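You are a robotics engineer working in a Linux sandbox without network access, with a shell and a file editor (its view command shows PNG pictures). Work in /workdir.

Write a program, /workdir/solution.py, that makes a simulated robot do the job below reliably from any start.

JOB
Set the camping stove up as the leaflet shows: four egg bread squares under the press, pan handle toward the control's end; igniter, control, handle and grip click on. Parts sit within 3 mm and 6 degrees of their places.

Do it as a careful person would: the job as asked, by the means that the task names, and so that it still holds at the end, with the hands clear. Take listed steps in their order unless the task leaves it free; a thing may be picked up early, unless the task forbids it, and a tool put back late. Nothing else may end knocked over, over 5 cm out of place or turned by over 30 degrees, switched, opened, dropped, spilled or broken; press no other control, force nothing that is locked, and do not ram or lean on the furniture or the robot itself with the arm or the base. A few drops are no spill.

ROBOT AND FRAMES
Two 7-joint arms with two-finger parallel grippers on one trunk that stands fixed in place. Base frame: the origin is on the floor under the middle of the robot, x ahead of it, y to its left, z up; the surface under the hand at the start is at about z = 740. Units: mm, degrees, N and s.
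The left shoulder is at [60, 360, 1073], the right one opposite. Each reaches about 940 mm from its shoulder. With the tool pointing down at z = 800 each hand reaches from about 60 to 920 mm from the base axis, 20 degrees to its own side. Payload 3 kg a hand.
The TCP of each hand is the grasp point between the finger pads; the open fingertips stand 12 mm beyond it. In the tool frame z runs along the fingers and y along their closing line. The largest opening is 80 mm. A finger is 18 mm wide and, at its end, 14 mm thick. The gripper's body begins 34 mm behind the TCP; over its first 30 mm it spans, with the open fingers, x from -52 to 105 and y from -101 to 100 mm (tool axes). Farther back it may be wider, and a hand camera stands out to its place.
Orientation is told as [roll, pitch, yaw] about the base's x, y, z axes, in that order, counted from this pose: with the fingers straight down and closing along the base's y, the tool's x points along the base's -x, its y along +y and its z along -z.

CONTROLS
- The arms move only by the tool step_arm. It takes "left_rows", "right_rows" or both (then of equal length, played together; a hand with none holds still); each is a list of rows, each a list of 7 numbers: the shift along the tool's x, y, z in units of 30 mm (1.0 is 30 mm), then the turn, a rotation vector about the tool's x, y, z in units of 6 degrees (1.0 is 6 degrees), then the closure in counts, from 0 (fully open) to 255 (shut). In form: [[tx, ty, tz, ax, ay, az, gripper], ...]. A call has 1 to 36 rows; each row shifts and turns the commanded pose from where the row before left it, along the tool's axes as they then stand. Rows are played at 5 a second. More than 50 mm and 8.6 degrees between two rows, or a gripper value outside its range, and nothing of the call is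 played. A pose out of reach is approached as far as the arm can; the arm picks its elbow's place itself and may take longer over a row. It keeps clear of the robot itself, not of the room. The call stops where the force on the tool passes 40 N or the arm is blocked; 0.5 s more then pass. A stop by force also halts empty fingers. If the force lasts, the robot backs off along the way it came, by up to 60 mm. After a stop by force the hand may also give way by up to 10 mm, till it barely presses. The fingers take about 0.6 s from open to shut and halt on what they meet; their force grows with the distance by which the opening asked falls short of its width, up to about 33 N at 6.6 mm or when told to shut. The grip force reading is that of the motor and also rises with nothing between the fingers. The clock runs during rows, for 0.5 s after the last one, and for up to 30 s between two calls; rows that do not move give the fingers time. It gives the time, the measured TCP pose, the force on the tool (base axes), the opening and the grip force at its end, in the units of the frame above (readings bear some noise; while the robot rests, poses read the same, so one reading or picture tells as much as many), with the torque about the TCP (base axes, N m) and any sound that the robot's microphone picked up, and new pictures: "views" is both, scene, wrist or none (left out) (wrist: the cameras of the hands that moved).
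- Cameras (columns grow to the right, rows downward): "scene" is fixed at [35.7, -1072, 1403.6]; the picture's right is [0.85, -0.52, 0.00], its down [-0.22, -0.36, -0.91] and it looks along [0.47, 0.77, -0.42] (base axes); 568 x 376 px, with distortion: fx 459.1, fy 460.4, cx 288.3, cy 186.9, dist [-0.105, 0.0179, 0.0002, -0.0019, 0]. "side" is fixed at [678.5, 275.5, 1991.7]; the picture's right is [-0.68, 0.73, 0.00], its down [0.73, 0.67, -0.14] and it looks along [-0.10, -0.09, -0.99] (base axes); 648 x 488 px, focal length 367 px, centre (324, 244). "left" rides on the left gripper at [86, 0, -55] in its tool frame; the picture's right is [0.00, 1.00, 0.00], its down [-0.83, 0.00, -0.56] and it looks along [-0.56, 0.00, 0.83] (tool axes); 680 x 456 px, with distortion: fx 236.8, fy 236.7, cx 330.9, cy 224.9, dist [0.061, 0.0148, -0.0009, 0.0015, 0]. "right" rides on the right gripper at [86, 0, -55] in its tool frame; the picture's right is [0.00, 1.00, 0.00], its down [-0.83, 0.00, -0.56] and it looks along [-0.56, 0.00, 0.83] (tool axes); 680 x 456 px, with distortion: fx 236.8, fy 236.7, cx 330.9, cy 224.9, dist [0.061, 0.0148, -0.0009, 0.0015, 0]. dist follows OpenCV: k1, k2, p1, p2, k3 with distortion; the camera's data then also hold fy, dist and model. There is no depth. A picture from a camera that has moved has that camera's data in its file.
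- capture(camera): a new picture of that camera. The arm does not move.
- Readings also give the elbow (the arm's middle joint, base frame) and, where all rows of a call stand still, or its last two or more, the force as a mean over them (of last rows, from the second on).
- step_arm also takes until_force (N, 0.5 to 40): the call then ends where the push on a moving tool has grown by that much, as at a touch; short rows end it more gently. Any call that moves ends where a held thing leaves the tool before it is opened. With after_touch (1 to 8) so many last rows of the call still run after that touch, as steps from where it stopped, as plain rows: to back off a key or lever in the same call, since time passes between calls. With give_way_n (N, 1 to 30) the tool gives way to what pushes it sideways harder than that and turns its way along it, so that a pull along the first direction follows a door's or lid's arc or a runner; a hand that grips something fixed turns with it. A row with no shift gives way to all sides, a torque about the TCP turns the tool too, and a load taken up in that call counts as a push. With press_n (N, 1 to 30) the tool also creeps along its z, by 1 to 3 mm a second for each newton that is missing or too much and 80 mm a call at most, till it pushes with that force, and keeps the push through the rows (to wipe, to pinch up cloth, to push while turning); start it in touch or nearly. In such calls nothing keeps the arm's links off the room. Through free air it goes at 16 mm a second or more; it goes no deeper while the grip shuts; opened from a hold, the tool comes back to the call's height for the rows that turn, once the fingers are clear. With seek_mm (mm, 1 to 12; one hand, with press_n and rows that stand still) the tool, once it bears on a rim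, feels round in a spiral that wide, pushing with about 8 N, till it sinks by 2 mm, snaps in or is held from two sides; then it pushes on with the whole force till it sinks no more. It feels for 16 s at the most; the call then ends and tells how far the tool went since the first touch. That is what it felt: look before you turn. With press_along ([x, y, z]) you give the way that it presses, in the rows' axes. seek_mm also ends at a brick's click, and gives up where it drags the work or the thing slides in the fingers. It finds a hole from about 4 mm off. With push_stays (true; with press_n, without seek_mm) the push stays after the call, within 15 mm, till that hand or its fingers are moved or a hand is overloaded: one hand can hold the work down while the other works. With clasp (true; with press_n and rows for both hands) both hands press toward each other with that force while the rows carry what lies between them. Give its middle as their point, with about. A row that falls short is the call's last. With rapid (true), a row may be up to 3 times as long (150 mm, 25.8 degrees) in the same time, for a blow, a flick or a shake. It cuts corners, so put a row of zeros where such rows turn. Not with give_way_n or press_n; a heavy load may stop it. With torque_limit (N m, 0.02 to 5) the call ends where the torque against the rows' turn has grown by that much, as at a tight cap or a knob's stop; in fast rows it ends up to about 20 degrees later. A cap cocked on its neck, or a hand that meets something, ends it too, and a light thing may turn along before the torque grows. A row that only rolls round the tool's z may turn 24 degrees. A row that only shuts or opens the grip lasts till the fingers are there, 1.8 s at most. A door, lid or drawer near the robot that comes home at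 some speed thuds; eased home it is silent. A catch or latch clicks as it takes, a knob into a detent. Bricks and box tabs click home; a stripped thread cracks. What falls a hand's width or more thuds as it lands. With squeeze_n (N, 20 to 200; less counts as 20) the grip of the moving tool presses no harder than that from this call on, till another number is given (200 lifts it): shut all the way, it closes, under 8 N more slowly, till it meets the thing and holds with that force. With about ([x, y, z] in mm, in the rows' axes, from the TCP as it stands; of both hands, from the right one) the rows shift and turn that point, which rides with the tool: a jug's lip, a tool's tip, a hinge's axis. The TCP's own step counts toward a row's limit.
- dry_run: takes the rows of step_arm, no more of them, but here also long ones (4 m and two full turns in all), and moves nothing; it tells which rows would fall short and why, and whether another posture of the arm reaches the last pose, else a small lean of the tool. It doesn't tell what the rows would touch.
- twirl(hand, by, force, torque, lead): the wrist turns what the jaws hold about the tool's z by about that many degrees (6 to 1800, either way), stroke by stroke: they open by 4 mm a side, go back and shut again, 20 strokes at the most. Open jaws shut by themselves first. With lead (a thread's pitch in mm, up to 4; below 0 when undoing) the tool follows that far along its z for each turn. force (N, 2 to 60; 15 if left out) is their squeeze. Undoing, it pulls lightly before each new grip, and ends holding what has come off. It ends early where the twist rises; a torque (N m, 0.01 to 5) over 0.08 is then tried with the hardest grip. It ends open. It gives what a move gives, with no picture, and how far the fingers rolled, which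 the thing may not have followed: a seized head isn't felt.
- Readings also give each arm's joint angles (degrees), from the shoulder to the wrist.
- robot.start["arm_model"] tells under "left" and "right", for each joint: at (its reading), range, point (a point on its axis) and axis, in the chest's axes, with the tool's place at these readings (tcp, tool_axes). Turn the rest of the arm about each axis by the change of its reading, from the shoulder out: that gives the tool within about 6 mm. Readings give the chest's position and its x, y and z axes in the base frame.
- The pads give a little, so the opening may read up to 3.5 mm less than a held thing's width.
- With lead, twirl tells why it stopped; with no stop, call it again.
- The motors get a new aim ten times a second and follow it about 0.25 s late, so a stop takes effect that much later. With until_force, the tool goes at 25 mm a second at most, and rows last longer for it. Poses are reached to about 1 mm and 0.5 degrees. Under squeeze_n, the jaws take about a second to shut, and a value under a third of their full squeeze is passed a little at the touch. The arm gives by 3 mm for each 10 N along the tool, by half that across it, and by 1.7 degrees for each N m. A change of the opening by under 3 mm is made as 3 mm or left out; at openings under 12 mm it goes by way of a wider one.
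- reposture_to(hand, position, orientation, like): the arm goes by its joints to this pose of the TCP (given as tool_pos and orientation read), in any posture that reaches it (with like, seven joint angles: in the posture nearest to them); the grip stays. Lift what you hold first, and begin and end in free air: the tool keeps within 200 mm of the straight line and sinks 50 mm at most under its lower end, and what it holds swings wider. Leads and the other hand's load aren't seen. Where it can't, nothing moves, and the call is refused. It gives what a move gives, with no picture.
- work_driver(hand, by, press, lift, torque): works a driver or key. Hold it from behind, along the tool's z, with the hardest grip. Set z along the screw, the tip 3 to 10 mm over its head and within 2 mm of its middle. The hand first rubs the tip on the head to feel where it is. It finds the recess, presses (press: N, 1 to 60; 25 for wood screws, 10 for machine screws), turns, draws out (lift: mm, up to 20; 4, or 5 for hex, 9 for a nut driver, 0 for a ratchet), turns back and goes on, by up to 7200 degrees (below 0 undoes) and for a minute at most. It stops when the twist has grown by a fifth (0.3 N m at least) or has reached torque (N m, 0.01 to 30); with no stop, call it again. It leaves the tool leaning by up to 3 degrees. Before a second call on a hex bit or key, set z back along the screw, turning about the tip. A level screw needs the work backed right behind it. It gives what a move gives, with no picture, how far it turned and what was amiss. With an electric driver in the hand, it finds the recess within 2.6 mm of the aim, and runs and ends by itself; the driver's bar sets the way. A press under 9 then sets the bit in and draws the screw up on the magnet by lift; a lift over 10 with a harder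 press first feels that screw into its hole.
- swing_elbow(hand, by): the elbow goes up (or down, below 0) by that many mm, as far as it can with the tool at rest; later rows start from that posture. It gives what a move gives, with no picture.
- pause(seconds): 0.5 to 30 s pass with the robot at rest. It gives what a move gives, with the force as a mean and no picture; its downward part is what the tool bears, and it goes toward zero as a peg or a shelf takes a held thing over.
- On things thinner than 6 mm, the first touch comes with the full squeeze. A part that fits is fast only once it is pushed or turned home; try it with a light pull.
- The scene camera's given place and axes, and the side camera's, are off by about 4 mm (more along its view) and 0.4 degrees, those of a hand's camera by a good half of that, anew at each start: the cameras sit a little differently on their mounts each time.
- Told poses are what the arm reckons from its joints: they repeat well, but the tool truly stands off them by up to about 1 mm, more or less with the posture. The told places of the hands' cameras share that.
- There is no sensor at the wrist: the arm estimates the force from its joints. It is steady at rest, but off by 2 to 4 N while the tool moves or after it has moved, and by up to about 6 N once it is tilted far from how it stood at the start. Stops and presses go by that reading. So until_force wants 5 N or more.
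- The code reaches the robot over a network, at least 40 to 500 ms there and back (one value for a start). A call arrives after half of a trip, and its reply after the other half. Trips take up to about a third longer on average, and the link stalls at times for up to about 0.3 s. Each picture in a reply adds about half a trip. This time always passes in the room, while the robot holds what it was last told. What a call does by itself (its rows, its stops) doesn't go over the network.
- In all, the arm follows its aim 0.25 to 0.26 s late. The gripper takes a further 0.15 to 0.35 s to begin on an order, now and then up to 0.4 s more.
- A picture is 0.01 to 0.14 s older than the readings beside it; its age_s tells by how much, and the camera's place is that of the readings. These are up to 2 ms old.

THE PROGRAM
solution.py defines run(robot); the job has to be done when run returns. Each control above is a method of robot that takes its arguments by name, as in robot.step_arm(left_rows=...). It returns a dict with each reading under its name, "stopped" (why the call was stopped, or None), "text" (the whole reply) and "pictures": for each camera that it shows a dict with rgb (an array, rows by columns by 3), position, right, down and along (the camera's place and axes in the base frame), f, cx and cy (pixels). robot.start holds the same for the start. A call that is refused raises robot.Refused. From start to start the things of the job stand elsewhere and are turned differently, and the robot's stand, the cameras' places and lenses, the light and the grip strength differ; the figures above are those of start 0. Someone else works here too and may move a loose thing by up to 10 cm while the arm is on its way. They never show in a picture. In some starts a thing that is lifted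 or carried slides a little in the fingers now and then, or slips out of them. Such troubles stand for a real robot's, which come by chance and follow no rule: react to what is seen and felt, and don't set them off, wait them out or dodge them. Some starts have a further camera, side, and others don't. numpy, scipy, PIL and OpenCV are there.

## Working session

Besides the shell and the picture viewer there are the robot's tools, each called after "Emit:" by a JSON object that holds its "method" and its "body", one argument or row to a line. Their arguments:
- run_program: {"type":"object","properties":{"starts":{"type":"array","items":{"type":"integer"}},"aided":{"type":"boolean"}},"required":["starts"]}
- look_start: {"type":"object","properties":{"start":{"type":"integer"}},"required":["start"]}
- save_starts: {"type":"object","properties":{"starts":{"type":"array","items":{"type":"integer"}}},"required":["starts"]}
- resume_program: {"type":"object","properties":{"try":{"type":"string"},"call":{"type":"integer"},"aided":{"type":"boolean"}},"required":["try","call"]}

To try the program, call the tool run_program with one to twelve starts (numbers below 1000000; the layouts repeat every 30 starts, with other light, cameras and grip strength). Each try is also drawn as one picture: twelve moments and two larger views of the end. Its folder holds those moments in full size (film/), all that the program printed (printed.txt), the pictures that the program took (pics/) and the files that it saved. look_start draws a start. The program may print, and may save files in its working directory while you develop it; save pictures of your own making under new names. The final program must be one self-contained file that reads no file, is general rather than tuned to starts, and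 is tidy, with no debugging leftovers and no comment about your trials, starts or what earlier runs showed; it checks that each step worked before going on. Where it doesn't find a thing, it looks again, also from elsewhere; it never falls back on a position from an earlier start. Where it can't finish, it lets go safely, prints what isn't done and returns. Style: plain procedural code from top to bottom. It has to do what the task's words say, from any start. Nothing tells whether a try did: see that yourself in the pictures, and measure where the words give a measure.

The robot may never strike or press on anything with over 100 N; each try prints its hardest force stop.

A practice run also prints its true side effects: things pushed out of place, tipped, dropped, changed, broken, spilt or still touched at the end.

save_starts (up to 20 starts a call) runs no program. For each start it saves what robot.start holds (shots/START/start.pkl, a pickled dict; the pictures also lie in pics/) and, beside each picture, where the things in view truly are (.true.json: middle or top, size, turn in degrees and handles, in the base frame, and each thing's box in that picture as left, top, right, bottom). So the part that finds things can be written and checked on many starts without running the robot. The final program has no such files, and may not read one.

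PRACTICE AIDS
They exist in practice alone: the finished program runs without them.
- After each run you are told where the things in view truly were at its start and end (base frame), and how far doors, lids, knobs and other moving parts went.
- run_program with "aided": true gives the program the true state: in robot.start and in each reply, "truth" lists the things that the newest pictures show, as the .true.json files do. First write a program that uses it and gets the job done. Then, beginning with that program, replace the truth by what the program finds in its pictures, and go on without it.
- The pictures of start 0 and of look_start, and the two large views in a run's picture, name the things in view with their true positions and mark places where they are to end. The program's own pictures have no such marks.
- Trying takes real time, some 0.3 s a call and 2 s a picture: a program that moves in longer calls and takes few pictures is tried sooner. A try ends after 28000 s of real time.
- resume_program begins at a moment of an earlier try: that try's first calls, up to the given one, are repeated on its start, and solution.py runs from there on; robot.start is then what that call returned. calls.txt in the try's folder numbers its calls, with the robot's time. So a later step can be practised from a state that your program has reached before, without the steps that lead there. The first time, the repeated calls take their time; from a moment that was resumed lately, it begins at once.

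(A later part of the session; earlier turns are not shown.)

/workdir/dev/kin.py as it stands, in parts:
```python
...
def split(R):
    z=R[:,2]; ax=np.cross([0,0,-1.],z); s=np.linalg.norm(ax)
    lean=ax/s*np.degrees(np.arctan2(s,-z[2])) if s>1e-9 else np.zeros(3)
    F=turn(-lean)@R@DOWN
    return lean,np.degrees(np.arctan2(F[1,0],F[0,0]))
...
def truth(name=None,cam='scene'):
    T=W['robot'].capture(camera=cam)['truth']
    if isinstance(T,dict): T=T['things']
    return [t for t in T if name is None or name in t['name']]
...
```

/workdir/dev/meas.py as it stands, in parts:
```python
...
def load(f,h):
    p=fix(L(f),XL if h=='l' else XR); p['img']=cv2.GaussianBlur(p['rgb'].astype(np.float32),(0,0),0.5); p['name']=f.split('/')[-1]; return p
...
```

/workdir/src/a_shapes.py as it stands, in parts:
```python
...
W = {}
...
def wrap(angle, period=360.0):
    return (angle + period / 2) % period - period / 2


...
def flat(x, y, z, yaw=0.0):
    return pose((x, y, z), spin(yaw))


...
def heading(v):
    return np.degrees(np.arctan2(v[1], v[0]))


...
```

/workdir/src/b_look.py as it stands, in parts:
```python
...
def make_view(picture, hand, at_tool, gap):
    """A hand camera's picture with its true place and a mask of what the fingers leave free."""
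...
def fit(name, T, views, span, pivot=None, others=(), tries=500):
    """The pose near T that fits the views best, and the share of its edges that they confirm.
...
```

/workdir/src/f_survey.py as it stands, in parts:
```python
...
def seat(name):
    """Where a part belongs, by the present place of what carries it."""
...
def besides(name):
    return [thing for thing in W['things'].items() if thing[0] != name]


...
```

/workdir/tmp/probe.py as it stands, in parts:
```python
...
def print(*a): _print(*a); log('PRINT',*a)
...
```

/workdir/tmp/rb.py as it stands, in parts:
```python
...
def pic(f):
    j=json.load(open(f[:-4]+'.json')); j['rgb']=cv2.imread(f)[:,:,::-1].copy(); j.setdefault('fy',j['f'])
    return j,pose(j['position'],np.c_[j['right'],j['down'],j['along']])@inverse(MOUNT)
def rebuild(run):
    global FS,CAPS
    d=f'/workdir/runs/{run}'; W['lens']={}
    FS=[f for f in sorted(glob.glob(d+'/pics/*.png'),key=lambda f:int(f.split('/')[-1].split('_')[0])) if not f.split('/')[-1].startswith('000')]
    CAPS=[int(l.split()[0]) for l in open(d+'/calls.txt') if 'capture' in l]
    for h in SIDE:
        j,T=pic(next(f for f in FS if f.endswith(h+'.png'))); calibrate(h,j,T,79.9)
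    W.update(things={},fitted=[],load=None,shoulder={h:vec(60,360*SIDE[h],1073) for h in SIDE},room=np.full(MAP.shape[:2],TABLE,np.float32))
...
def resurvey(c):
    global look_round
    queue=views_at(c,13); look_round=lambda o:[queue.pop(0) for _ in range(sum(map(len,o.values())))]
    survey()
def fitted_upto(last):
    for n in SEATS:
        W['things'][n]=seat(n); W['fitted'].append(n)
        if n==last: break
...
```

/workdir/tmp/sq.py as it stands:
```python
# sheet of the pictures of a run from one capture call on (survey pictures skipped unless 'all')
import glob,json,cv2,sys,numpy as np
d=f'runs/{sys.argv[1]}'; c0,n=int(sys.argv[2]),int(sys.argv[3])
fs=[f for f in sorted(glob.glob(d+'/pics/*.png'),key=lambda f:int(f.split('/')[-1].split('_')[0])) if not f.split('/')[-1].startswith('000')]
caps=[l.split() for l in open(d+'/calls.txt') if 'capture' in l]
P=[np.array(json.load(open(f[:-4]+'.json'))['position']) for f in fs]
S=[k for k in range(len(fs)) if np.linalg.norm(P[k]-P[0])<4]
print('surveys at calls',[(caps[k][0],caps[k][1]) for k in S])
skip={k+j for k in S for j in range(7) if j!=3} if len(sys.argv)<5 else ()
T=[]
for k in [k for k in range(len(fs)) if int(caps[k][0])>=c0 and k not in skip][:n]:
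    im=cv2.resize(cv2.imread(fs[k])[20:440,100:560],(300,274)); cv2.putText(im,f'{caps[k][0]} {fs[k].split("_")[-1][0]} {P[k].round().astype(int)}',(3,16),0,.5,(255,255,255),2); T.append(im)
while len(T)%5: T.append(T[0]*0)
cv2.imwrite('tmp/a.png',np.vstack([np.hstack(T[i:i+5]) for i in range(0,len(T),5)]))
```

```bash
cd /workdir; python3 dev/judge.py <<'E'
117 stove 642 -39 778 -90; bowl 635 -9 805 -98; base 635 -8 813 73; ring 636 -9 825 118; cover 635 -9 833 125; stand 634 -9 824 180; pan 635 -24 864 -90; bread 598 30 861 -180; bread 597 -44 861 0; bread 672 -45 861 -90; bread 672 30 861 -90; press 635 -8 887 -90; igniter 595 -9 814 94; control 580 -127 809 -92; handle 636 -159 878 -89; grip 635 -8 905 124
107 stove 598 72 778 -91; bowl 591 102 805 124; base 592 102 813 -89; ring 593 102 825 -169; cover 593 103 833 112; stand 593 102 824 -1; pan 593 85 864 -91; bread 556 140 861 179; bread 630 139 861 -91; bread 629 63 861 -1; bread 554 65 861 179; press 593 102 887 -91; igniter 552 103 814 47; control 535 -15 809 -89; handle 590 -50 878 -91; grip 593 102 905 -62
125 stove 525 59 778 166; bowl 557 58 805 -176; base 556 58 813 -146; ring 557 59 825 51; cover 556 59 833 -13; stand 556 58 824 76; pan 539 62 864 166; bread 529 104 861 -15; bread 601 86 861 76; bread 509 31 861 76; bread 582 13 861 -14; press 555 58 887 76; igniter 565 97 814 141; control 454 140 809 166; handle 409 95 878 166; grip 555 58 905 164
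132 stove 642 -40 778 -90; bowl 636 -11 805 -29; base 635 -10 813 154; ring 635 -10 825 -23; cover 636 -10 833 31; stand 635 -12 824 0; pan 637 -26 864 -90; bread 599 -47 861 -90; bread 672 -48 861 90; bread 599 28 861 90; bread 674 29 861 180; press 636 -10 887 0; igniter 595 -10 814 64; control 580 -128 809 -89; handle 637 -161 878 -90; grip 636 -10 905 153
133 stove 650 104 778 -92; bowl 644 134 805 -151; base 644 134 813 113; ring 645 135 825 80; cover 644 135 833 145; stand 645 134 824 -2; pan 643 118 864 -91; bread 679 97 861 179; bread 605 99 861 -1; bread 681 171 861 89; bread 608 173 861 89; press 643 134 887 179; igniter 604 136 814 99; control 585 18 809 -92; handle 640 -17 878 -91; grip 643 134 905 -179
135 stove 642 -40 778 -90; bowl 634 -9 805 -54; base 635 -9 813 -92; ring 635 -9 825 -99; cover 635 -9 833 71; stand 636 -10 824 0; pan 634 -26 864 -90; bread 673 -49 861 -90; bread 597 27 861 90; bread 672 26 861 -90; bread 597 -48 861 1; press 635 -10 887 90; igniter 595 -10 814 49; control 580 -128 809 -89; handle 635 -161 878 -90; grip 635 -10 905 -156
80 stove 646 55 778 -88; bowl 638 85 805 153; base 638 85 813 -36; ring 638 85 825 -14; cover 637 85 833 104; stand 640 85 824 3; pan 638 69 864 -88; bread 600 122 861 -88; bread 673 124 861 92; bread 601 46 861 2; bread 676 49 861 92; press 638 86 887 92; igniter 598 84 814 28; control 587 -35 809 -88; handle 642 -66 878 -89; grip 638 86 905 21
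83 stove 653 44 778 -86; bowl 645 74 805 -3; base 644 74 813 85; ring 645 73 825 -37; cover 644 74 833 -41; stand 644 73 824 3; pan 645 58 864 -86; bread 684 39 861 94; bread 679 115 861 94; bread 609 35 861 -176; bread 604 110 861 -176; press 644 74 887 -176; igniter 604 71 814 95; control 596 -47 809 -88; handle 654 -77 878 -86; grip 644 74 905 -159
84 stove 536 57 778 84; bowl 540 27 805 -23; base 540 27 813 24; ring 540 26 825 106; cover 539 26 833 96; stand 539 27 824 176; pan 543 43 864 84; bread 574 -14 861 -96; bread 581 59 861 174; bread 507 69 861 84; bread 500 -8 861 84; press 539 26 887 -5; igniter 580 22 814 84; control 606 138 809 84; handle 557 177 878 84; grip 539 26 905 -46
85 stove 642 48 778 -88; bowl 634 78 805 -110; base 634 78 813 -159; ring 634 78 825 51; cover 634 79 833 -57; stand 635 78 824 92; pan 635 64 864 -88; bread 597 40 861 2; bread 596 116 861 -88; bread 672 42 861 92; bread 669 117 861 -88; press 633 79 887 92; igniter 594 77 814 -25; control 583 -41 809 -88; handle 639 -71 878 -89; grip 633 79 905 -11
86 stove 650 48 778 -94; bowl 645 78 805 94; base 646 79 813 10; ring 647 79 825 -158; cover 646 78 833 -95; stand 646 78 824 -3; pan 644 60 864 -93; bread 611 118 861 -93; bread 685 113 861 -4; bread 605 44 861 176; bread 680 37 861 -94; press 644 79 887 86; igniter 605 81 814 16; control 582 -36 809 -94; handle 636 -74 878 -93; grip 644 79 905 171
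E
```

```text
117 bowl 0.0, base 1.0, ring 1.0, cover 0.0, stand 1.0/0, pan 1.5/0, bread 1.5/0, bread 2.6/0, bread 1.7/0, bread 1.5/0, press 1.0/0, igniter 0.0, control 0.0/-2, handle 1.5/1, grip 1.0
107 bowl 0.5, base 0.5, ring 1.5, cover 1.7, stand 1.5/0, pan 1.9/0, bread 1.5/0, bread 0.2/0, bread 1.0/0, bread 0.7/0, press 1.5/0, igniter 0.5, control 0.5/2, handle 1.3/0, grip 1.5
125 bowl 1.3, base 0.6, ring 1.3, cover 0.5, stand 0.6/0, pan 1.0/0, bread 0.6/-1, bread 0.4/0, bread 1.2/0, bread 1.2/0, press 1.0/0, igniter 0.6, control 0.8/0, handle 0.3/0, grip 1.0
132 bowl 1.4, base 0.0, ring 0.0, cover 1.0, stand 2.0/0, pan 2.1/0, bread 1.7/0, bread 0.7/0, bread 1.6/0, bread 2.0/0, press 1.0/0, igniter 0.0, control 0.0/1, handle 2.1/0, grip 1.0
133 bowl 0.2, base 0.2, ring 1.2, cover 0.8, stand 1.0/0, pan 0.8/1, bread 2.1/1, bread 1.1/1, bread 2.0/1, bread 0.2/1, press 1.1/1, igniter 0.4, control 0.2/0, handle 0.4/1, grip 1.1
135 bowl 1.4, base 1.0, ring 1.0, cover 1.0, stand 1.0/0, pan 1.1/0, bread 1.5/0, bread 0.7/0, bread 1.7/0, bread 0.6/1, press 0.0/0, igniter 0.0, control 0.0/1, handle 0.5/0, grip 0.0
80 bowl 0.3, base 0.3, ring 0.3, cover 1.0, stand 2.1/1, pan 0.9/0, bread 1.4/0, bread 1.3/0, bread 0.7/0, bread 1.0/0, press 1.3/0, igniter 0.7, control 0.2/0, handle 0.8/-1, grip 1.3
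83 bowl 1.2, base 0.6, ring 1.2, cover 0.6, stand 0.4/-1, pan 1.0/0, bread 0.5/0, bread 1.4/0, bread 1.7/0, bread 1.7/0, press 0.6/0, igniter 0.4, control 1.7/-2, handle 0.8/0, grip 0.6
84 bowl 0.6, base 0.6, ring 0.5, cover 0.9, stand 1.0/2, pan 1.5/0, bread 1.1/0, bread 0.9/0, bread 1.4/0, bread 1.8/0, press 0.9/1, igniter 0.5, control 0.9/0, handle 1.3/0, grip 0.9
85 bowl 0.3, base 0.3, ring 0.3, cover 1.3, stand 1.1/0, pan 2.8/0, bread 1.3/0, bread 2.2/0, bread 1.0/0, bread 1.3/0, press 1.6/0, igniter 0.7, control 1.1/0, handle 2.8/-1, grip 1.6
86 bowl 0.4, base 1.1, ring 2.0, cover 1.0, stand 1.0/1, pan 2.0/1, bread 0.9/1, bread 0.4/0, bread 0.5/0, bread 1.3/0, press 1.3/0, igniter 0.3, control 0.5/0, handle 1.4/1, grip 1.3
```

View /workdir/runs/065_start83/film.png

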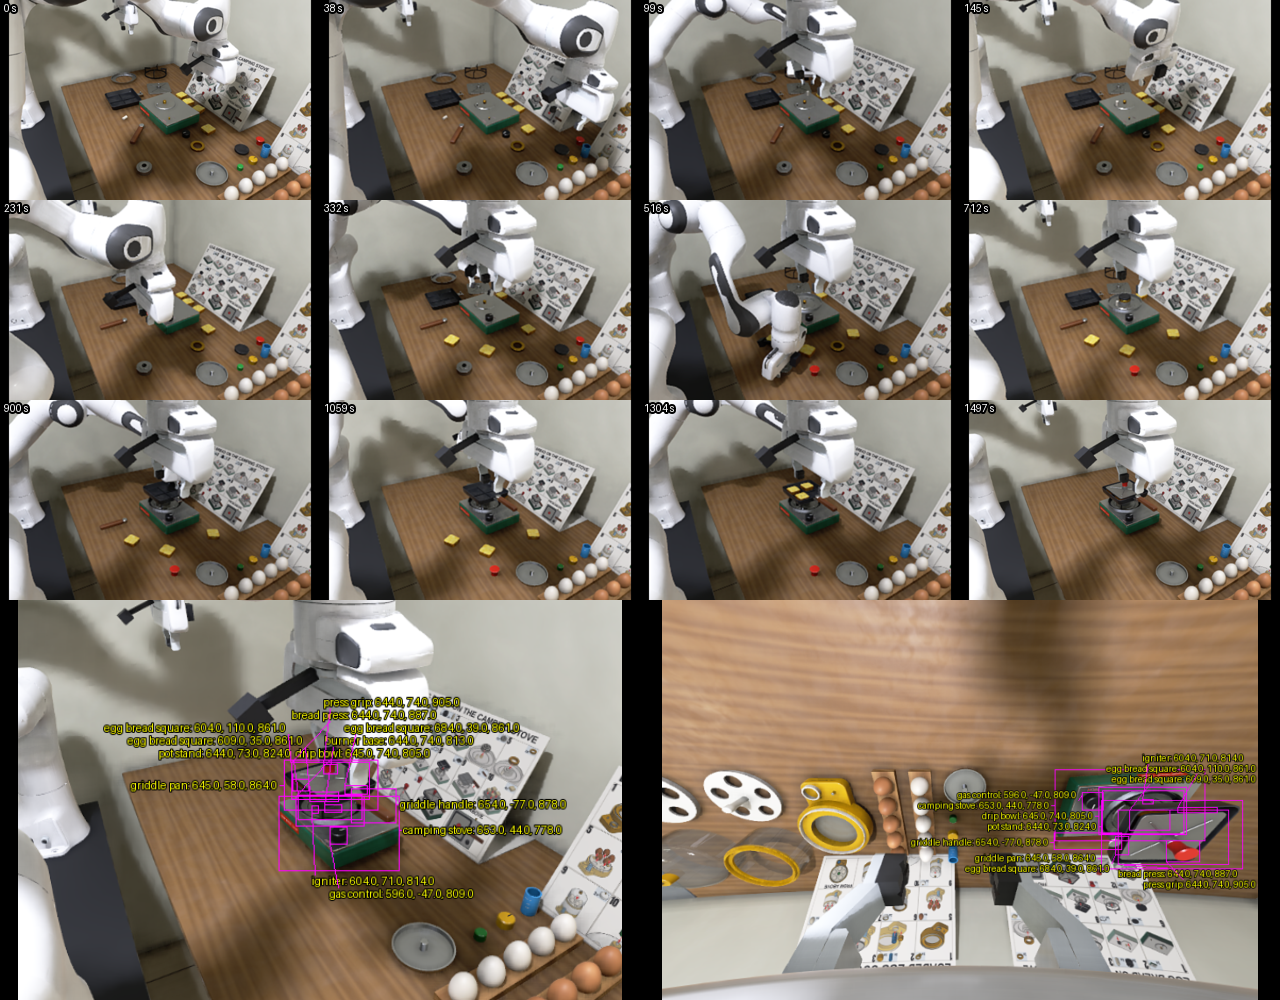

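```bash
cd /workdir; grep -n -i -E "open\(|pickle|truth|trial|debug|earlier run|start [0-9]" solution.py; grep -n "^import\|^from\|print(" solution.py
```

```text
7:import contextlib
8:import itertools
10:import cv2
11:import numpy as np
12:from numpy.linalg import inv as inverse
13:from scipy.spatial import KDTree
14:from scipy.spatial.transform import Rotation
2063:            print(f'{name}: {trouble}')
2089:    print('Not done: ' + ', '.join(left) if left else 'The stove is set up.')
```

Emit:
{"method": "run_program", "body": {
  "starts": [88,89,90,91,92,93]
}}

```text
start 88: the program ran to its end; ended at 878 s after 491 calls; force stops 0; side effects: none; picture: runs/066_start88/film.png
truly, at the start (base frame, mm): camping stove middle [593.0, 57.0, 778.0], turned -90.0 degrees; drip bowl middle [620.0, 501.0, 747.0], turned -129.0 degrees; burner base middle [525.0, -161.0, 751.0], turned -47.0 degrees; flame ring middle [638.0, -187.0, 745.0], turned 30.0 degrees; flame cover middle [754.0, -189.0, 747.0], turned -92.0 degrees; pot stand middle [871.0, 520.0, 763.0], turned 107.0 degrees; griddle pan middle [623.0, 286.0, 756.0], turned 3.0 degrees; egg bread square middle [767.0, 167.0, 749.0], turned -93.0 degrees; egg bread square middle [763.0, 91.0, 749.0], turned -93.0 degrees; egg bread square middle [729.0, -267.0, 749.0], turned -14.0 degrees; egg bread square middle [778.0, -60.0, 749.0], turned -99.0 degrees; bread press middle [875.0, 294.0, 757.0], turned -91.0 degrees; igniter middle [744.0, 3.0, 747.0], turned -105.0 degrees; gas control middle [847.0, -282.0, 750.0], turned 47.0 degrees; griddle handle middle [650.0, -110.0, 748.0], turned 166.0 degrees; press grip middle [788.0, -124.0, 753.0], turned -79.0 degrees
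truly, at the end (base frame, mm): camping stove middle [593.0, 57.0, 778.0], turned -90.0 degrees; drip bowl middle [587.0, 87.0, 805.0], turned -115.0 degrees; burner base middle [586.0, 88.0, 813.0], turned -46.0 degrees; flame ring middle [587.0, 87.0, 825.0], turned 16.0 degrees; flame cover middle [587.0, 88.0, 833.0], turned -92.0 degrees; pot stand middle [586.0, 87.0, 824.0], turned -180.0 degrees; griddle pan middle [586.0, 70.0, 864.0], turned -90.0 degrees; egg bread square middle [548.0, 50.0, 861.0], turned 0.0 degrees; egg bread square middle [622.0, 124.0, 861.0], turned 90.0 degrees; egg bread square middle [548.0, 124.0, 861.0], turned -90.0 degrees; egg bread square middle [624.0, 50.0, 861.0], turned -179.0 degrees; bread press middle [586.0, 87.0, 887.0], turned 90.0 degrees; igniter middle [546.0, 87.0, 814.0], turned 88.0 degrees; gas control middle [532.0, -31.0, 809.0], turned -90.0 degrees; griddle handle middle [587.0, -65.0, 878.0], turned -89.0 degrees; press grip middle [586.0, 87.0, 905.0], turned 11.0 degrees
The stove is set up.

start 89: the program ran to its end; ended at 1475 s after 734 calls; force stops 0; side effects: none; picture: runs/066_start89/film.png
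truly, at the start (base frame, mm): camping stove middle [541.0, 61.0, 778.0], turned 3.0 degrees; drip bowl middle [568.0, 488.0, 747.0], turned -88.0 degrees; burner base middle [420.0, -103.0, 751.0], turned -49.0 degrees; flame ring middle [570.0, -95.0, 745.0], turned -111.0 degrees; flame cover middle [761.0, -151.0, 747.0], turned 172.0 degrees; pot stand middle [817.0, 581.0, 763.0], turned -107.0 degrees; griddle pan middle [568.0, 283.0, 756.0], turned 13.0 degrees; egg bread square middle [776.0, 230.0, 749.0], turned -97.0 degrees; egg bread square middle [795.0, 157.0, 749.0], turned -95.0 degrees; egg bread square middle [796.0, 53.0, 749.0], turned 32.0 degrees; egg bread square middle [814.0, -223.0, 749.0], turned -179.0 degrees; bread press middle [824.0, 371.0, 757.0], turned -87.0 degrees; igniter middle [696.0, 90.0, 747.0], turned 174.0 degrees; gas control middle [727.0, 0.0, 750.0], turned -100.0 degrees; griddle handle middle [544.0, -179.0, 748.0], turned 176.0 degrees; press grip middle [916.0, -226.0, 753.0], turned -166.0 degrees
truly, at the end (base frame, mm): camping stove middle [541.0, 60.0, 778.0], turned 2.0 degrees; drip bowl middle [512.0, 53.0, 805.0], turned -127.0 degrees; burner base middle [511.0, 52.0, 813.0], turned 70.0 degrees; flame ring middle [512.0, 53.0, 825.0], turned -79.0 degrees; flame cover middle [512.0, 52.0, 833.0], turned -141.0 degrees; pot stand middle [513.0, 54.0, 824.0], turned 3.0 degrees; griddle pan middle [529.0, 53.0, 864.0], turned 4.0 degrees; egg bread square middle [471.0, 88.0, 861.0], turned 3.0 degrees; egg bread square middle [551.0, 18.0, 861.0], turned -86.0 degrees; egg bread square middle [546.0, 91.0, 861.0], turned -176.0 degrees; egg bread square middle [477.0, 13.0, 861.0], turned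 -86.0 degrees; bread press middle [512.0, 52.0, 887.0], turned -87.0 degrees; igniter middle [512.0, 12.0, 814.0], turned -69.0 degrees; gas control middle [631.0, 2.0, 809.0], turned 2.0 degrees; griddle handle middle [663.0, 61.0, 878.0], turned 3.0 degrees; press grip middle [993.0, -236.0, 753.0], turned -169.0 degrees
making way: it is no longer where it was
press: it is no longer in the hand
grip: no hand can get at it
grip: no hand can get at it
grip: no hand can get at it
grip: no hand can get at it
grip: no hand can get at it
grip: no hand can get at it
Not done: grip

start 90: the program ran to its end; ended at 1264 s after 575 calls; force stops 0; side effects: none; picture: runs/066_start90/film.png
truly, at the start (base frame, mm): camping stove middle [602.0, 65.0, 778.0], turned 179.0 degrees; drip bowl middle [574.0, 537.0, 747.0], turned -92.0 degrees; burner base middle [627.0, -206.0, 751.0], turned 85.0 degrees; flame ring middle [591.0, -105.0, 745.0], turned -21.0 degrees; flame cover middle [770.0, -264.0, 747.0], turned 65.0 degrees; pot stand middle [854.0, 519.0, 763.0], turned -160.0 degrees; griddle pan middle [508.0, 315.0, 756.0], turned 10.0 degrees; egg bread square middle [706.0, 320.0, 749.0], turned -178.0 degrees; egg bread square middle [773.0, 121.0, 749.0], turned -127.0 degrees; egg bread square middle [778.0, 26.0, 749.0], turned -80.0 degrees; egg bread square middle [752.0, -153.0, 749.0], turned -91.0 degrees; bread press middle [911.0, 309.0, 757.0], turned -170.0 degrees; igniter middle [389.0, -196.0, 747.0], turned -2.0 degrees; gas control middle [773.0, -58.0, 750.0], turned -67.0 degrees; griddle handle middle [441.0, -125.0, 748.0], turned 91.0 degrees; press grip middle [934.0, -265.0, 753.0], turned -136.0 degrees
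truly, at the end (base frame, mm): camping stove middle [602.0, 65.0, 778.0], turned 179.0 degrees; drip bowl middle [632.0, 71.0, 805.0], turned -153.0 degrees; burner base middle [633.0, 71.0, 813.0], turned 9.0 degrees; flame ring middle [633.0, 72.0, 825.0], turned -53.0 degrees; flame cover middle [633.0, 73.0, 833.0], turned 34.0 degrees; pot stand middle [632.0, 71.0, 824.0], turned -91.0 degrees; griddle pan middle [616.0, 72.0, 864.0], turned 179.0 degrees; egg bread square middle [669.0, 34.0, 861.0], turned 179.0 degrees; egg bread square middle [596.0, 109.0, 861.0], turned 179.0 degrees; egg bread square middle [594.0, 36.0, 861.0], turned -1.0 degrees; egg bread square middle [670.0, 109.0, 861.0], turned 89.0 degrees; bread press middle [633.0, 71.0, 887.0], turned 88.0 degrees; igniter middle [633.0, 111.0, 814.0], turned 128.0 degrees; gas control middle [515.0, 128.0, 809.0], turned 179.0 degrees; griddle handle middle [481.0, 74.0, 878.0], turned 179.0 degrees; press grip middle [633.0, 71.0, 905.0], turned -156.0 degrees
making way: it did not follow the fingers
The stove is set up.

start 91: the program ran to its end; ended at 1024 s after 576 calls; force stops 0; side effects: none; picture: runs/066_start91/film.png
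truly, at the start (base frame, mm): camping stove middle [641.0, -40.0, 778.0], turned -90.0 degrees; drip bowl middle [463.0, 401.0, 747.0], turned 14.0 degrees; burner base middle [546.0, -285.0, 751.0], turned -77.0 degrees; flame ring middle [390.0, -220.0, 745.0], turned -130.0 degrees; flame cover middle [786.0, -394.0, 747.0], turned 81.0 degrees; pot stand middle [894.0, 412.0, 763.0], turned -130.0 degrees; griddle pan middle [618.0, 193.0, 756.0], turned 4.0 degrees; egg bread square middle [787.0, 62.0, 749.0], turned -87.0 degrees; egg bread square middle [790.0, -33.0, 749.0], turned 45.0 degrees; egg bread square middle [632.0, -304.0, 749.0], turned -89.0 degrees; egg bread square middle [713.0, -289.0, 749.0], turned -84.0 degrees; bread press middle [823.0, 204.0, 757.0], turned -91.0 degrees; igniter middle [450.0, -25.0, 747.0], turned -151.0 degrees; gas control middle [407.0, -119.0, 750.0], turned 45.0 degrees; griddle handle middle [666.0, -201.0, 748.0], turned 7.0 degrees; press grip middle [712.0, -387.0, 753.0], turned 111.0 degrees
truly, at the end (base frame, mm): camping stove middle [641.0, -40.0, 778.0], turned -90.0 degrees; drip bowl middle [635.0, -10.0, 805.0], turned -77.0 degrees; burner base middle [634.0, -10.0, 813.0], turned -61.0 degrees; flame ring middle [635.0, -10.0, 825.0], turned 169.0 degrees; flame cover middle [635.0, -10.0, 833.0], turned -24.0 degrees; pot stand middle [635.0, -9.0, 824.0], turned 0.0 degrees; griddle pan middle [634.0, -26.0, 864.0], turned -90.0 degrees; egg bread square middle [672.0, -48.0, 861.0], turned 90.0 degrees; egg bread square middle [672.0, 28.0, 861.0], turned -1.0 degrees; egg bread square middle [597.0, -46.0, 861.0], turned -90.0 degrees; egg bread square middle [599.0, 28.0, 861.0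], turned -90.0 degrees; bread press middle [635.0, -10.0, 887.0], turned -1.0 degrees; igniter middle [594.0, -10.0, 814.0], turned 56.0 degrees; gas control middle [578.0, -128.0, 809.0], turned -91.0 degrees; griddle handle middle [634.0, -161.0, 878.0], turned -90.0 degrees; press grip middle [635.0, -10.0, 905.0], turned 21.0 degrees
control: it is no longer where it was
press: it is no longer in the hand
The stove is set up.

start 92: the program ran to its end; ended at 1190 s after 557 calls; force stops 0; side effects: none; picture: runs/066_start92/film.png
truly, at the start (base frame, mm): camping stove middle [628.0, 64.0, 778.0], turned -97.0 degrees; drip bowl middle [497.0, 525.0, 747.0], turned 179.0 degrees; burner base middle [472.0, -188.0, 751.0], turned -107.0 degrees; flame ring middle [711.0, -296.0, 745.0], turned -79.0 degrees; flame cover middle [722.0, -201.0, 747.0], turned -95.0 degrees; pot stand middle [858.0, 495.0, 763.0], turned -99.0 degrees; griddle pan middle [577.0, 318.0, 756.0], turned -177.0 degrees; egg bread square middle [806.0, 148.0, 749.0], turned -83.0 degrees; egg bread square middle [805.0, -67.0, 749.0], turned 74.0 degrees; egg bread square middle [794.0, 55.0, 749.0], turned -88.0 degrees; egg bread square middle [606.0, -179.0, 749.0], turned 13.0 degrees; bread press middle [817.0, 313.0, 757.0], turned -85.0 degrees; igniter middle [741.0, -114.0, 747.0], turned 61.0 degrees; gas control middle [933.0, -282.0, 750.0], turned -36.0 degrees; griddle handle middle [438.0, 117.0, 748.0], turned 89.0 degrees; press grip middle [791.0, -233.0, 753.0], turned 93.0 degrees
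truly, at the end (base frame, mm): camping stove middle [628.0, 64.0, 778.0], turned -97.0 degrees; drip bowl middle [625.0, 95.0, 805.0], turned 108.0 degrees; burner base middle [625.0, 95.0, 813.0], turned -174.0 degrees; flame ring middle [625.0, 95.0, 825.0], turned -176.0 degrees; flame cover middle [625.0, 95.0, 833.0], turned -147.0 degrees; pot stand middle [626.0, 94.0, 824.0], turned -7.0 degrees; griddle pan middle [622.0, 78.0, 864.0], turned -97.0 degrees; egg bread square middle [658.0, 53.0, 861.0], turned 173.0 degrees; egg bread square middle [667.0, 127.0, 861.0], turned 173.0 degrees; egg bread square middle [592.0, 136.0, 861.0], turned 83.0 degrees; egg bread square middle [582.0, 61.0, 861.0], turned -7.0 degrees; bread press middle [624.0, 94.0, 887.0], turned -7.0 degrees; igniter middle [585.0, 100.0, 814.0], turned 24.0 degrees; gas control middle [555.0, -15.0, 809.0], turned -96.0 degrees; griddle handle middle [606.0, -56.0, 878.0], turned -96.0 degrees; press grip middle [624.0, 94.0, 905.0], turned 71.0 degrees
The stove is set up.

start 93: the program ran to its end; ended at 1119 s after 621 calls; force stops 0; side effects: none; picture: runs/066_start93/film.png
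truly, at the start (base frame, mm): camping stove middle [652.0, 57.0, 778.0], turned -90.0 degrees; drip bowl middle [635.0, 526.0, 747.0], turned -99.0 degrees; burner base middle [552.0, -148.0, 751.0], turned -51.0 degrees; flame ring middle [451.0, -24.0, 745.0], turned -36.0 degrees; flame cover middle [761.0, -190.0, 747.0], turned -98.0 degrees; pot stand middle [839.0, 508.0, 763.0], turned -90.0 degrees; griddle pan middle [565.0, 311.0, 756.0], turned 168.0 degrees; egg bread square middle [802.0, 175.0, 749.0], turned -84.0 degrees; egg bread square middle [795.0, 93.0, 749.0], turned -83.0 degrees; egg bread square middle [802.0, 19.0, 749.0], turned -87.0 degrees; egg bread square middle [800.0, -113.0, 749.0], turned -99.0 degrees; bread press middle [792.0, 320.0, 757.0], turned 75.0 degrees; igniter middle [449.0, -233.0, 747.0], turned 119.0 degrees; gas control middle [786.0, -309.0, 750.0], turned 123.0 degrees; griddle handle middle [696.0, -241.0, 748.0], turned 93.0 degrees; press grip middle [891.0, -299.0, 753.0], turned -9.0 degrees
truly, at the end (base frame, mm): camping stove middle [652.0, 57.0, 778.0], turned -90.0 degrees; drip bowl middle [646.0, 87.0, 805.0], turned -129.0 degrees; burner base middle [646.0, 87.0, 813.0], turned -127.0 degrees; flame ring middle [646.0, 88.0, 825.0], turned -51.0 degrees; flame cover middle [645.0, 88.0, 833.0], turned -144.0 degrees; pot stand middle [646.0, 87.0, 824.0], turned 0.0 degrees; griddle pan middle [643.0, 71.0, 864.0], turned -90.0 degrees; egg bread square middle [681.0, 51.0, 861.0], turned -90.0 degrees; egg bread square middle [604.0, 51.0, 861.0], turned 0.0 degrees; egg bread square middle [681.0, 125.0, 861.0], turned 180.0 degrees; egg bread square middle [606.0, 126.0, 861.0],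 turned -90.0 degrees; bread press middle [644.0, 87.0, 887.0], turned 90.0 degrees; igniter middle [606.0, 88.0, 814.0], turned -44.0 degrees; gas control middle [590.0, -30.0, 809.0], turned -90.0 degrees; griddle handle middle [643.0, -64.0, 878.0], turned -90.0 degrees; press grip middle [644.0, 87.0, 905.0], turned 42.0 degrees
making way: it did not follow the fingers
The stove is set up.
```

```bash
cd /workdir; python3 dev/judge.py <<'E'
88 stove 593 57 778 -90; bowl 587 87 805 -115; base 586 88 813 -46; ring 587 87 825 16; cover 587 88 833 -92; stand 586 87 824 -180; pan 586 70 864 -90; bread 548 50 861 0; bread 622 124 861 90; bread 548 124 861 -90; bread 624 50 861 -179; press 586 87 887 90; igniter 546 87 814 88; control 532 -31 809 -90; handle 587 -65 878 -89; grip 586 87 905 11
90 stove 602 65 778 179; bowl 632 71 805 -153; base 633 71 813 9; ring 633 72 825 -53; cover 633 73 833 34; stand 632 71 824 -91; pan 616 72 864 179; bread 669 34 861 179; bread 596 109 861 179; bread 594 36 861 -1; bread 670 109 861 89; press 633 71 887 88; igniter 633 111 814 128; control 515 128 809 179; handle 481 74 878 179; grip 633 71 905 -156
91 stove 641 -40 778 -90; bowl 635 -10 805 -77; base 634 -10 813 -61; ring 635 -10 825 169; cover 635 -10 833 -24; stand 635 -9 824 0; pan 634 -26 864 -90; bread 672 -48 861 90; bread 672 28 861 -1; bread 597 -46 861 -90; bread 599 28 861 -90; press 635 -10 887 -1; igniter 594 -10 814 56; control 578 -128 809 -91; handle 634 -161 878 -90; grip 635 -10 905 21
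92 stove 628 64 778 -97; bowl 625 95 805 108; base 625 95 813 -174; ring 625 95 825 -176; cover 625 95 833 -147; stand 626 94 824 -7; pan 622 78 864 -97; bread 658 53 861 173; bread 667 127 861 173; bread 592 136 861 83; bread 582 61 861 -7; press 624 94 887 -7; igniter 585 100 814 24; control 555 -15 809 -96; handle 606 -56 878 -96; grip 624 94 905 71
93 stove 652 57 778 -90; bowl 646 87 805 -129; base 646 87 813 -127; ring 646 88 825 -51; cover 645 88 833 -144; stand 646 87 824 0; pan 643 71 864 -90; bread 681 51 861 -90; bread 604 51 861 0; bread 681 125 861 180; bread 606 126 861 -90; press 644 87 887 90; igniter 606 88 814 -44; control 590 -30 809 -90; handle 643 -64 878 -90; grip 644 87 905 42
E
python3 - <<'E'
import glob,json,numpy as np
d='runs/066_start89'
fs=[f for f in sorted(glob.glob(d+'/pics/*.png'),key=lambda f:int(f.split('/')[-1].split('_')[0])) if not f.split('/')[-1].startswith('000')]
caps=[l.split() for l in open(d+'/calls.txt') if 'capture' in l]
for c,f in list(zip(caps,fs))[:50]:
    j=json.load(open(f[:-4]+'.json')); p=np.array(j['position'])
    if p[0]>700 and p[1]<-100: print(c[0],c[1],f.split('/')[-1],p.round())
E
python3 tmp/sq.py 066_start89 22 20
```

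```text
88 bowl 1.0, base 1.0, ring 1.0, cover 1.4, stand 0.0/0, pan 0.5/0, bread 0.7/0, bread 1.7/0, bread 0.7/0, bread 0.7/1, press 0.0/0, igniter 0.0, control 1.0/0, handle 0.5/1, grip 0.0
90 bowl 0.5, base 1.0, ring 1.0, cover 1.8, stand 0.5/0, pan 0.4/0, bread 0.8/0, bread 1.1/0, bread 1.5/0, bread 0.7/0, press 1.0/-1, igniter 0.5, control 0.5/0, handle 0.4/0, grip 1.0
91 bowl 1.0, base 0.0, ring 1.0, cover 1.0, stand 1.4/0, pan 0.5/0, bread 0.6/0, bread 0.6/-1, bread 1.7/0, bread 2.6/0, press 1.0/-1, igniter 0.0, control 1.0/-1, handle 0.5/0, grip 1.0
92 bowl 0.5, base 0.5, ring 0.5, cover 0.5, stand 1.4/0, pan 0.7/0, bread 0.6/0, bread 0.5/0, bread 0.5/0, bread 1.2/0, press 0.9/0, igniter 0.5, control 1.1/1, handle 1.1/1, grip 0.9
93 bowl 1.0, base 1.0, ring 1.4, cover 1.0, stand 1.0/0, pan 2.1/0, bread 2.3/0, bread 3.8/0, bread 1.6/0, bread 2.0/0, press 1.0/0, igniter 1.4, control 1.0/0, handle 2.1/0, grip 1.0
132 248.7 160_right.png [ 883. -140.  900.]
surveys at calls [('5', '7.1'), ('142', '266.4'), ('560', '1014.4'), ('601', '1117.8'), ('626', '1183.9'), ('648', '1245.9'), ('671', '1310.7'), ('694', '1375.7'), ('716', '1441.9')]
```

View /workdir/tmp/a.png

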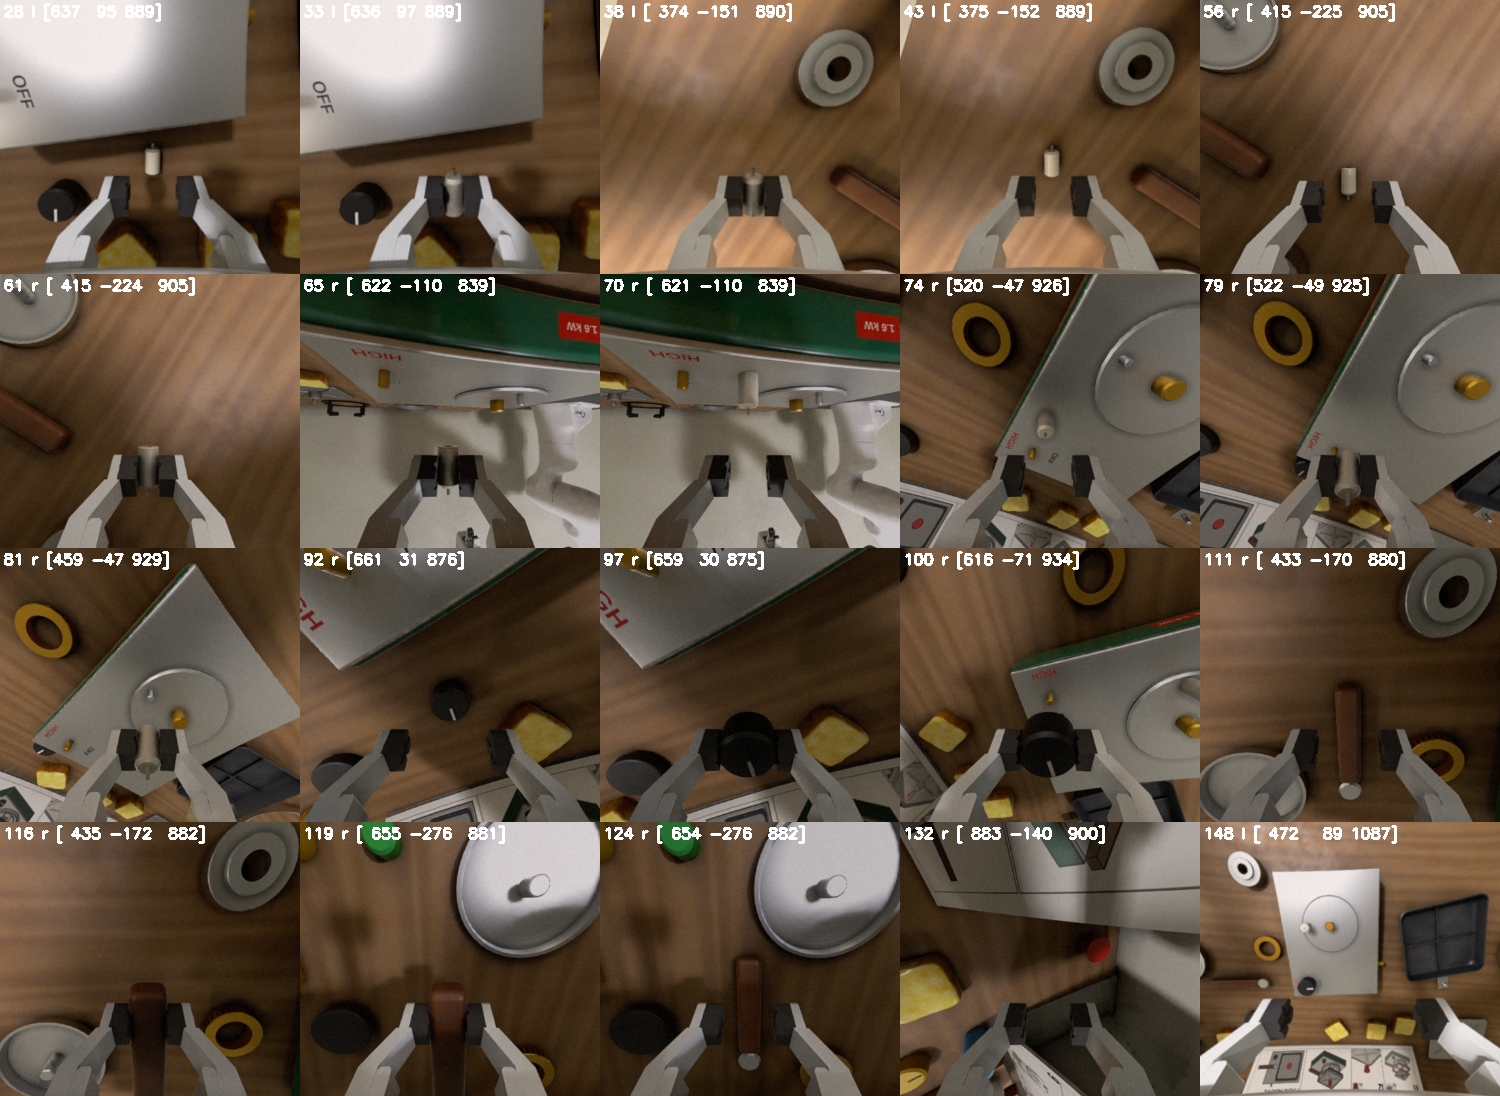

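```bash
cd /workdir; cat > tmp/t93.py <<'E'
exec(open('tmp/rb.py').read())
run=sys.argv[1]; truth=flat(*eval(sys.argv[2])); rebuild(run); resurvey(CAPS[0]); S=W['things']['stove']; print(run,'stove',S[:3,3],round(heading(S[:3,0]),1),'pan seat',seat('pan')[:3,3],'true end',truth[:3,3])
fitted_upto('pan'); P=seat('pan'); W['things']={n:T for n,T in W['things'].items() if n in W['fitted']}
calls=[l.split() for l in open(f'runs/{run}/calls.txt') if 'capture' in l]
for k,f in enumerate(FS):
    j,T=pic(f); p=np.array(j['position'])
    if k<len(FS)-42 or np.linalg.norm(p[:2]-P[:2,3])>190 or p[2]<930: continue
    v=make_view(j,f.split('_')[-1][:-4],T,40)
    M,s=fit('pan',P,[v],(4,4,0,0,0,2),others=besides('pan')); St,ss=fit('stove',S,[v],(2.5,2.5,0,0,0,1.2),others=besides('stove'))
    if s>.3: print(calls[k][0],calls[k][1],f.split('_')[-1][0],(p-P[:3,3]).round(),'TOP' if np.linalg.norm(p[:2]-P[:2,3])<8 else '   ','pan-seat',(M-P)[:2,3].round(1),round(wrap(heading(M[:3,0])-heading(P[:3,0])),1),round(s,2),'| stove d',(St-S)[:2,3].round(1),round(ss,2))
E
(python3 tmp/t93.py 066_start93 "(643,87.5,848,-90)" > tmp/l1.txt & python3 tmp/t93.py 065_start85 "(634.4,80.5,848,-88)" > tmp/l2.txt; wait); cat tmp/l1.txt tmp/l2.txt
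```

```text
066_start93 stove [643.94  57.91 740.  ] -90.4 pan seat [644.15  87.91 848.3 ] true end [643.   87.5 848. ]
375 705.3 l [  1.   0. 230.] TOP pan-seat [-0.1  1.5] 0.8 0.6 | stove d [0.6 1.6] 0.74
422 800.4 r [  1.   0. 230.] TOP pan-seat [1.  0.8] 0.7 0.59 | stove d [1.  0.3] 0.65
441 829.6 r [-120.   33.  127.]     pan-seat [ 0.8 -0.4] 0.2 0.56 | stove d [1.3 0.1] 0.6
446 835.9 r [-120.   33.  129.]     pan-seat [ 1.  -0.2] 0.1 0.56 | stove d [1.3 0.2] 0.79
453 846.3 r [-122.   50.  128.]     pan-seat [ 1.4 -0.2] 0.1 0.53 | stove d [1.6 0.4] 0.56
476 884.2 l [-43.  32. 136.]     pan-seat [-1.4  0.5] 0.4 0.52 | stove d [0. 0.] 0.0
481 890.7 l [-43.  34. 135.]     pan-seat [0.1 0.5] 0.6 0.6 | stove d [0. 0.] 0.0
488 900.7 l [-47.  50. 128.]     pan-seat [-1.2  0.2] 0.3 0.58 | stove d [-0.1  0.6] 0.13
497 914.2 l [ 50. -48. 128.]     pan-seat [-0.9  0.2] 0.2 0.66 | stove d [0. 0.] 0.0
518 948.7 r [ -32. -121.  128.]     pan-seat [1.3 0.7] -0.1 0.54 | stove d [ 1.3 -0. ] 0.7
523 955.2 r [ -33. -122.  127.]     pan-seat [1.1 1.4] -0.2 0.63 | stove d [ 1.5 -0. ] 0.73
530 965.2 r [ -48. -124.  128.]     pan-seat [1.3 1.6] -0.1 0.59 | stove d [ 1.5 -0. ] 0.69
545 988.2 r [  34. -105.  148.]     pan-seat [-0.7  2. ] 0.4 0.63 | stove d [ 0.8 -0.5] 0.68
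550 994.5 r [  34. -104.  148.]     pan-seat [-1.7  3.2] 0.2 0.63 | stove d [ 1.4 -0.2] 0.69
558 1005.9 r [  52. -123.  128.]     pan-seat [-0.5  2. ] 0.7 0.58 | stove d [ 1.3 -0. ] 0.59
563 1013.5 r [  0.   1. 230.] TOP pan-seat [-0.5  0.7] 0.5 0.62 | stove d [1.4 0. ] 0.66
585 1052.5 l [  1.   1. 252.] TOP pan-seat [-2.3  0.5] 0.5 0.58 | stove d [0.1 0.3] 0.71
602 1083.7 r [-75.  43. 170.]     pan-seat [0.6 0.2] 0.4 0.55 | stove d [0.6 0.6] 0.4
618 1110.6 r [  1.  -0. 252.] TOP pan-seat [-0.5  0.6] 0.4 0.62 | stove d [1.2 0.4] 0.68
065_start85 stove [633.91  46.74 740.  ] -88.3 pan seat [633.04  76.73 848.3 ] true end [634.4  80.5 848. ]
277 515.9 l [  0.   0. 230.] TOP pan-seat [ 1.  -0.5] 0.4 0.6 | stove d [0.1 0.3] 0.7
296 560.9 r [   9. -180.  150.]     pan-seat [2.1 0.2] 0.4 0.46 | stove d [1.1 0.6] 0.65
305 577.2 r [   9. -180.  150.]     pan-seat [2.2 0. ] 0.2 0.36 | stove d [1.2 0.7] 0.66
326 618.1 r [  2.   1. 230.] TOP pan-seat [2.2 0.2] 0.4 0.6 | stove d [0.9 0.7] 0.67
343 653.0 l [  1.   1. 230.] TOP pan-seat [-0.3 -1.1] 0.1 0.6 | stove d [0.2 0.3] 0.67
356 675.8 l [  1.   2. 230.] TOP pan-seat [0.8 2. ] -0.2 0.59 | stove d [0.1 0.4] 0.75
370 698.0 l [-111.   31.  142.]     pan-seat [1.5 2.1] -0.2 0.53 | stove d [0.5 0.1] 0.82
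375 704.9 l [-112.   31.  140.]     pan-seat [1.  1.8] -0.4 0.46 | stove d [0.4 0.1] 0.81
382 715.6 l [-124.   47.  128.]     pan-seat [0.9 2. ] -0.4 0.5 | stove d [0.8 0.3] 0.54
390 728.8 l [-53. 123. 128.]     pan-seat [1.9 1.9] 0.3 0.56 | stove d [0.3 0.3] 0.64
409 761.7 r [-49.  32. 127.]     pan-seat [-0.2  2.8] -0.3 0.55 | stove d [0. 0.] 0.0
414 768.4 r [-50.  33. 128.]     pan-seat [1.6 2.8] -0.3 0.6 | stove d [0. 0.] 0.0
421 779.2 r [-49.  50. 127.]     pan-seat [1.2 2.9] -0.2 0.56 | stove d [ 0.  -0.4] 0.07
429 792.1 r [ 52. -45. 127.]     pan-seat [1.9 1. ] 0.2 0.6 | stove d [0. 0.] 0.0
450 830.4 l [-33.  39. 142.]     pan-seat [1.3 1.7] -0.1 0.6 | stove d [0. 0.] 0.0
455 837.5 l [-34.  38. 142.]     pan-seat [1.1 2.7] -0.3 0.67 | stove d [0. 0.] 0.0
462 848.2 l [-50.  49. 128.]     pan-seat [1.2 2.4] -0.2 0.67 | stove d [-1.  -0.2] 0.13
478 874.4 l [-31. -32. 136.]     pan-seat [0.3 2.2] -0.4 0.51 | stove d [-0.2  0.7] 0.69
483 881.5 l [-32. -32. 135.]     pan-seat [1.5 2.4] -0.3 0.56 | stove d [-0.   0.7] 0.66
491 892.9 l [-46. -50. 128.]     pan-seat [1.  2.2] -0.3 0.56 | stove d [0.1 0.6] 0.66
494 896.5 l [  2.   2. 229.] TOP pan-seat [1.5 2. ] -0.1 0.59 | stove d [0.4 0.6] 0.73
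516 935.0 l [  1.   2. 252.] TOP pan-seat [1.  1.9] -0.2 0.59 | stove d [0.  0.4] 0.75
532 965.4 r [-70.  39. 177.]     pan-seat [1.3 2.7] -0.1 0.52 | stove d [0.4 0.4] 0.59
546 991.3 r [  1.   2. 252.] TOP pan-seat [1.9 3.2] -0.1 0.6 | stove d [0.6 0.8] 0.66
```

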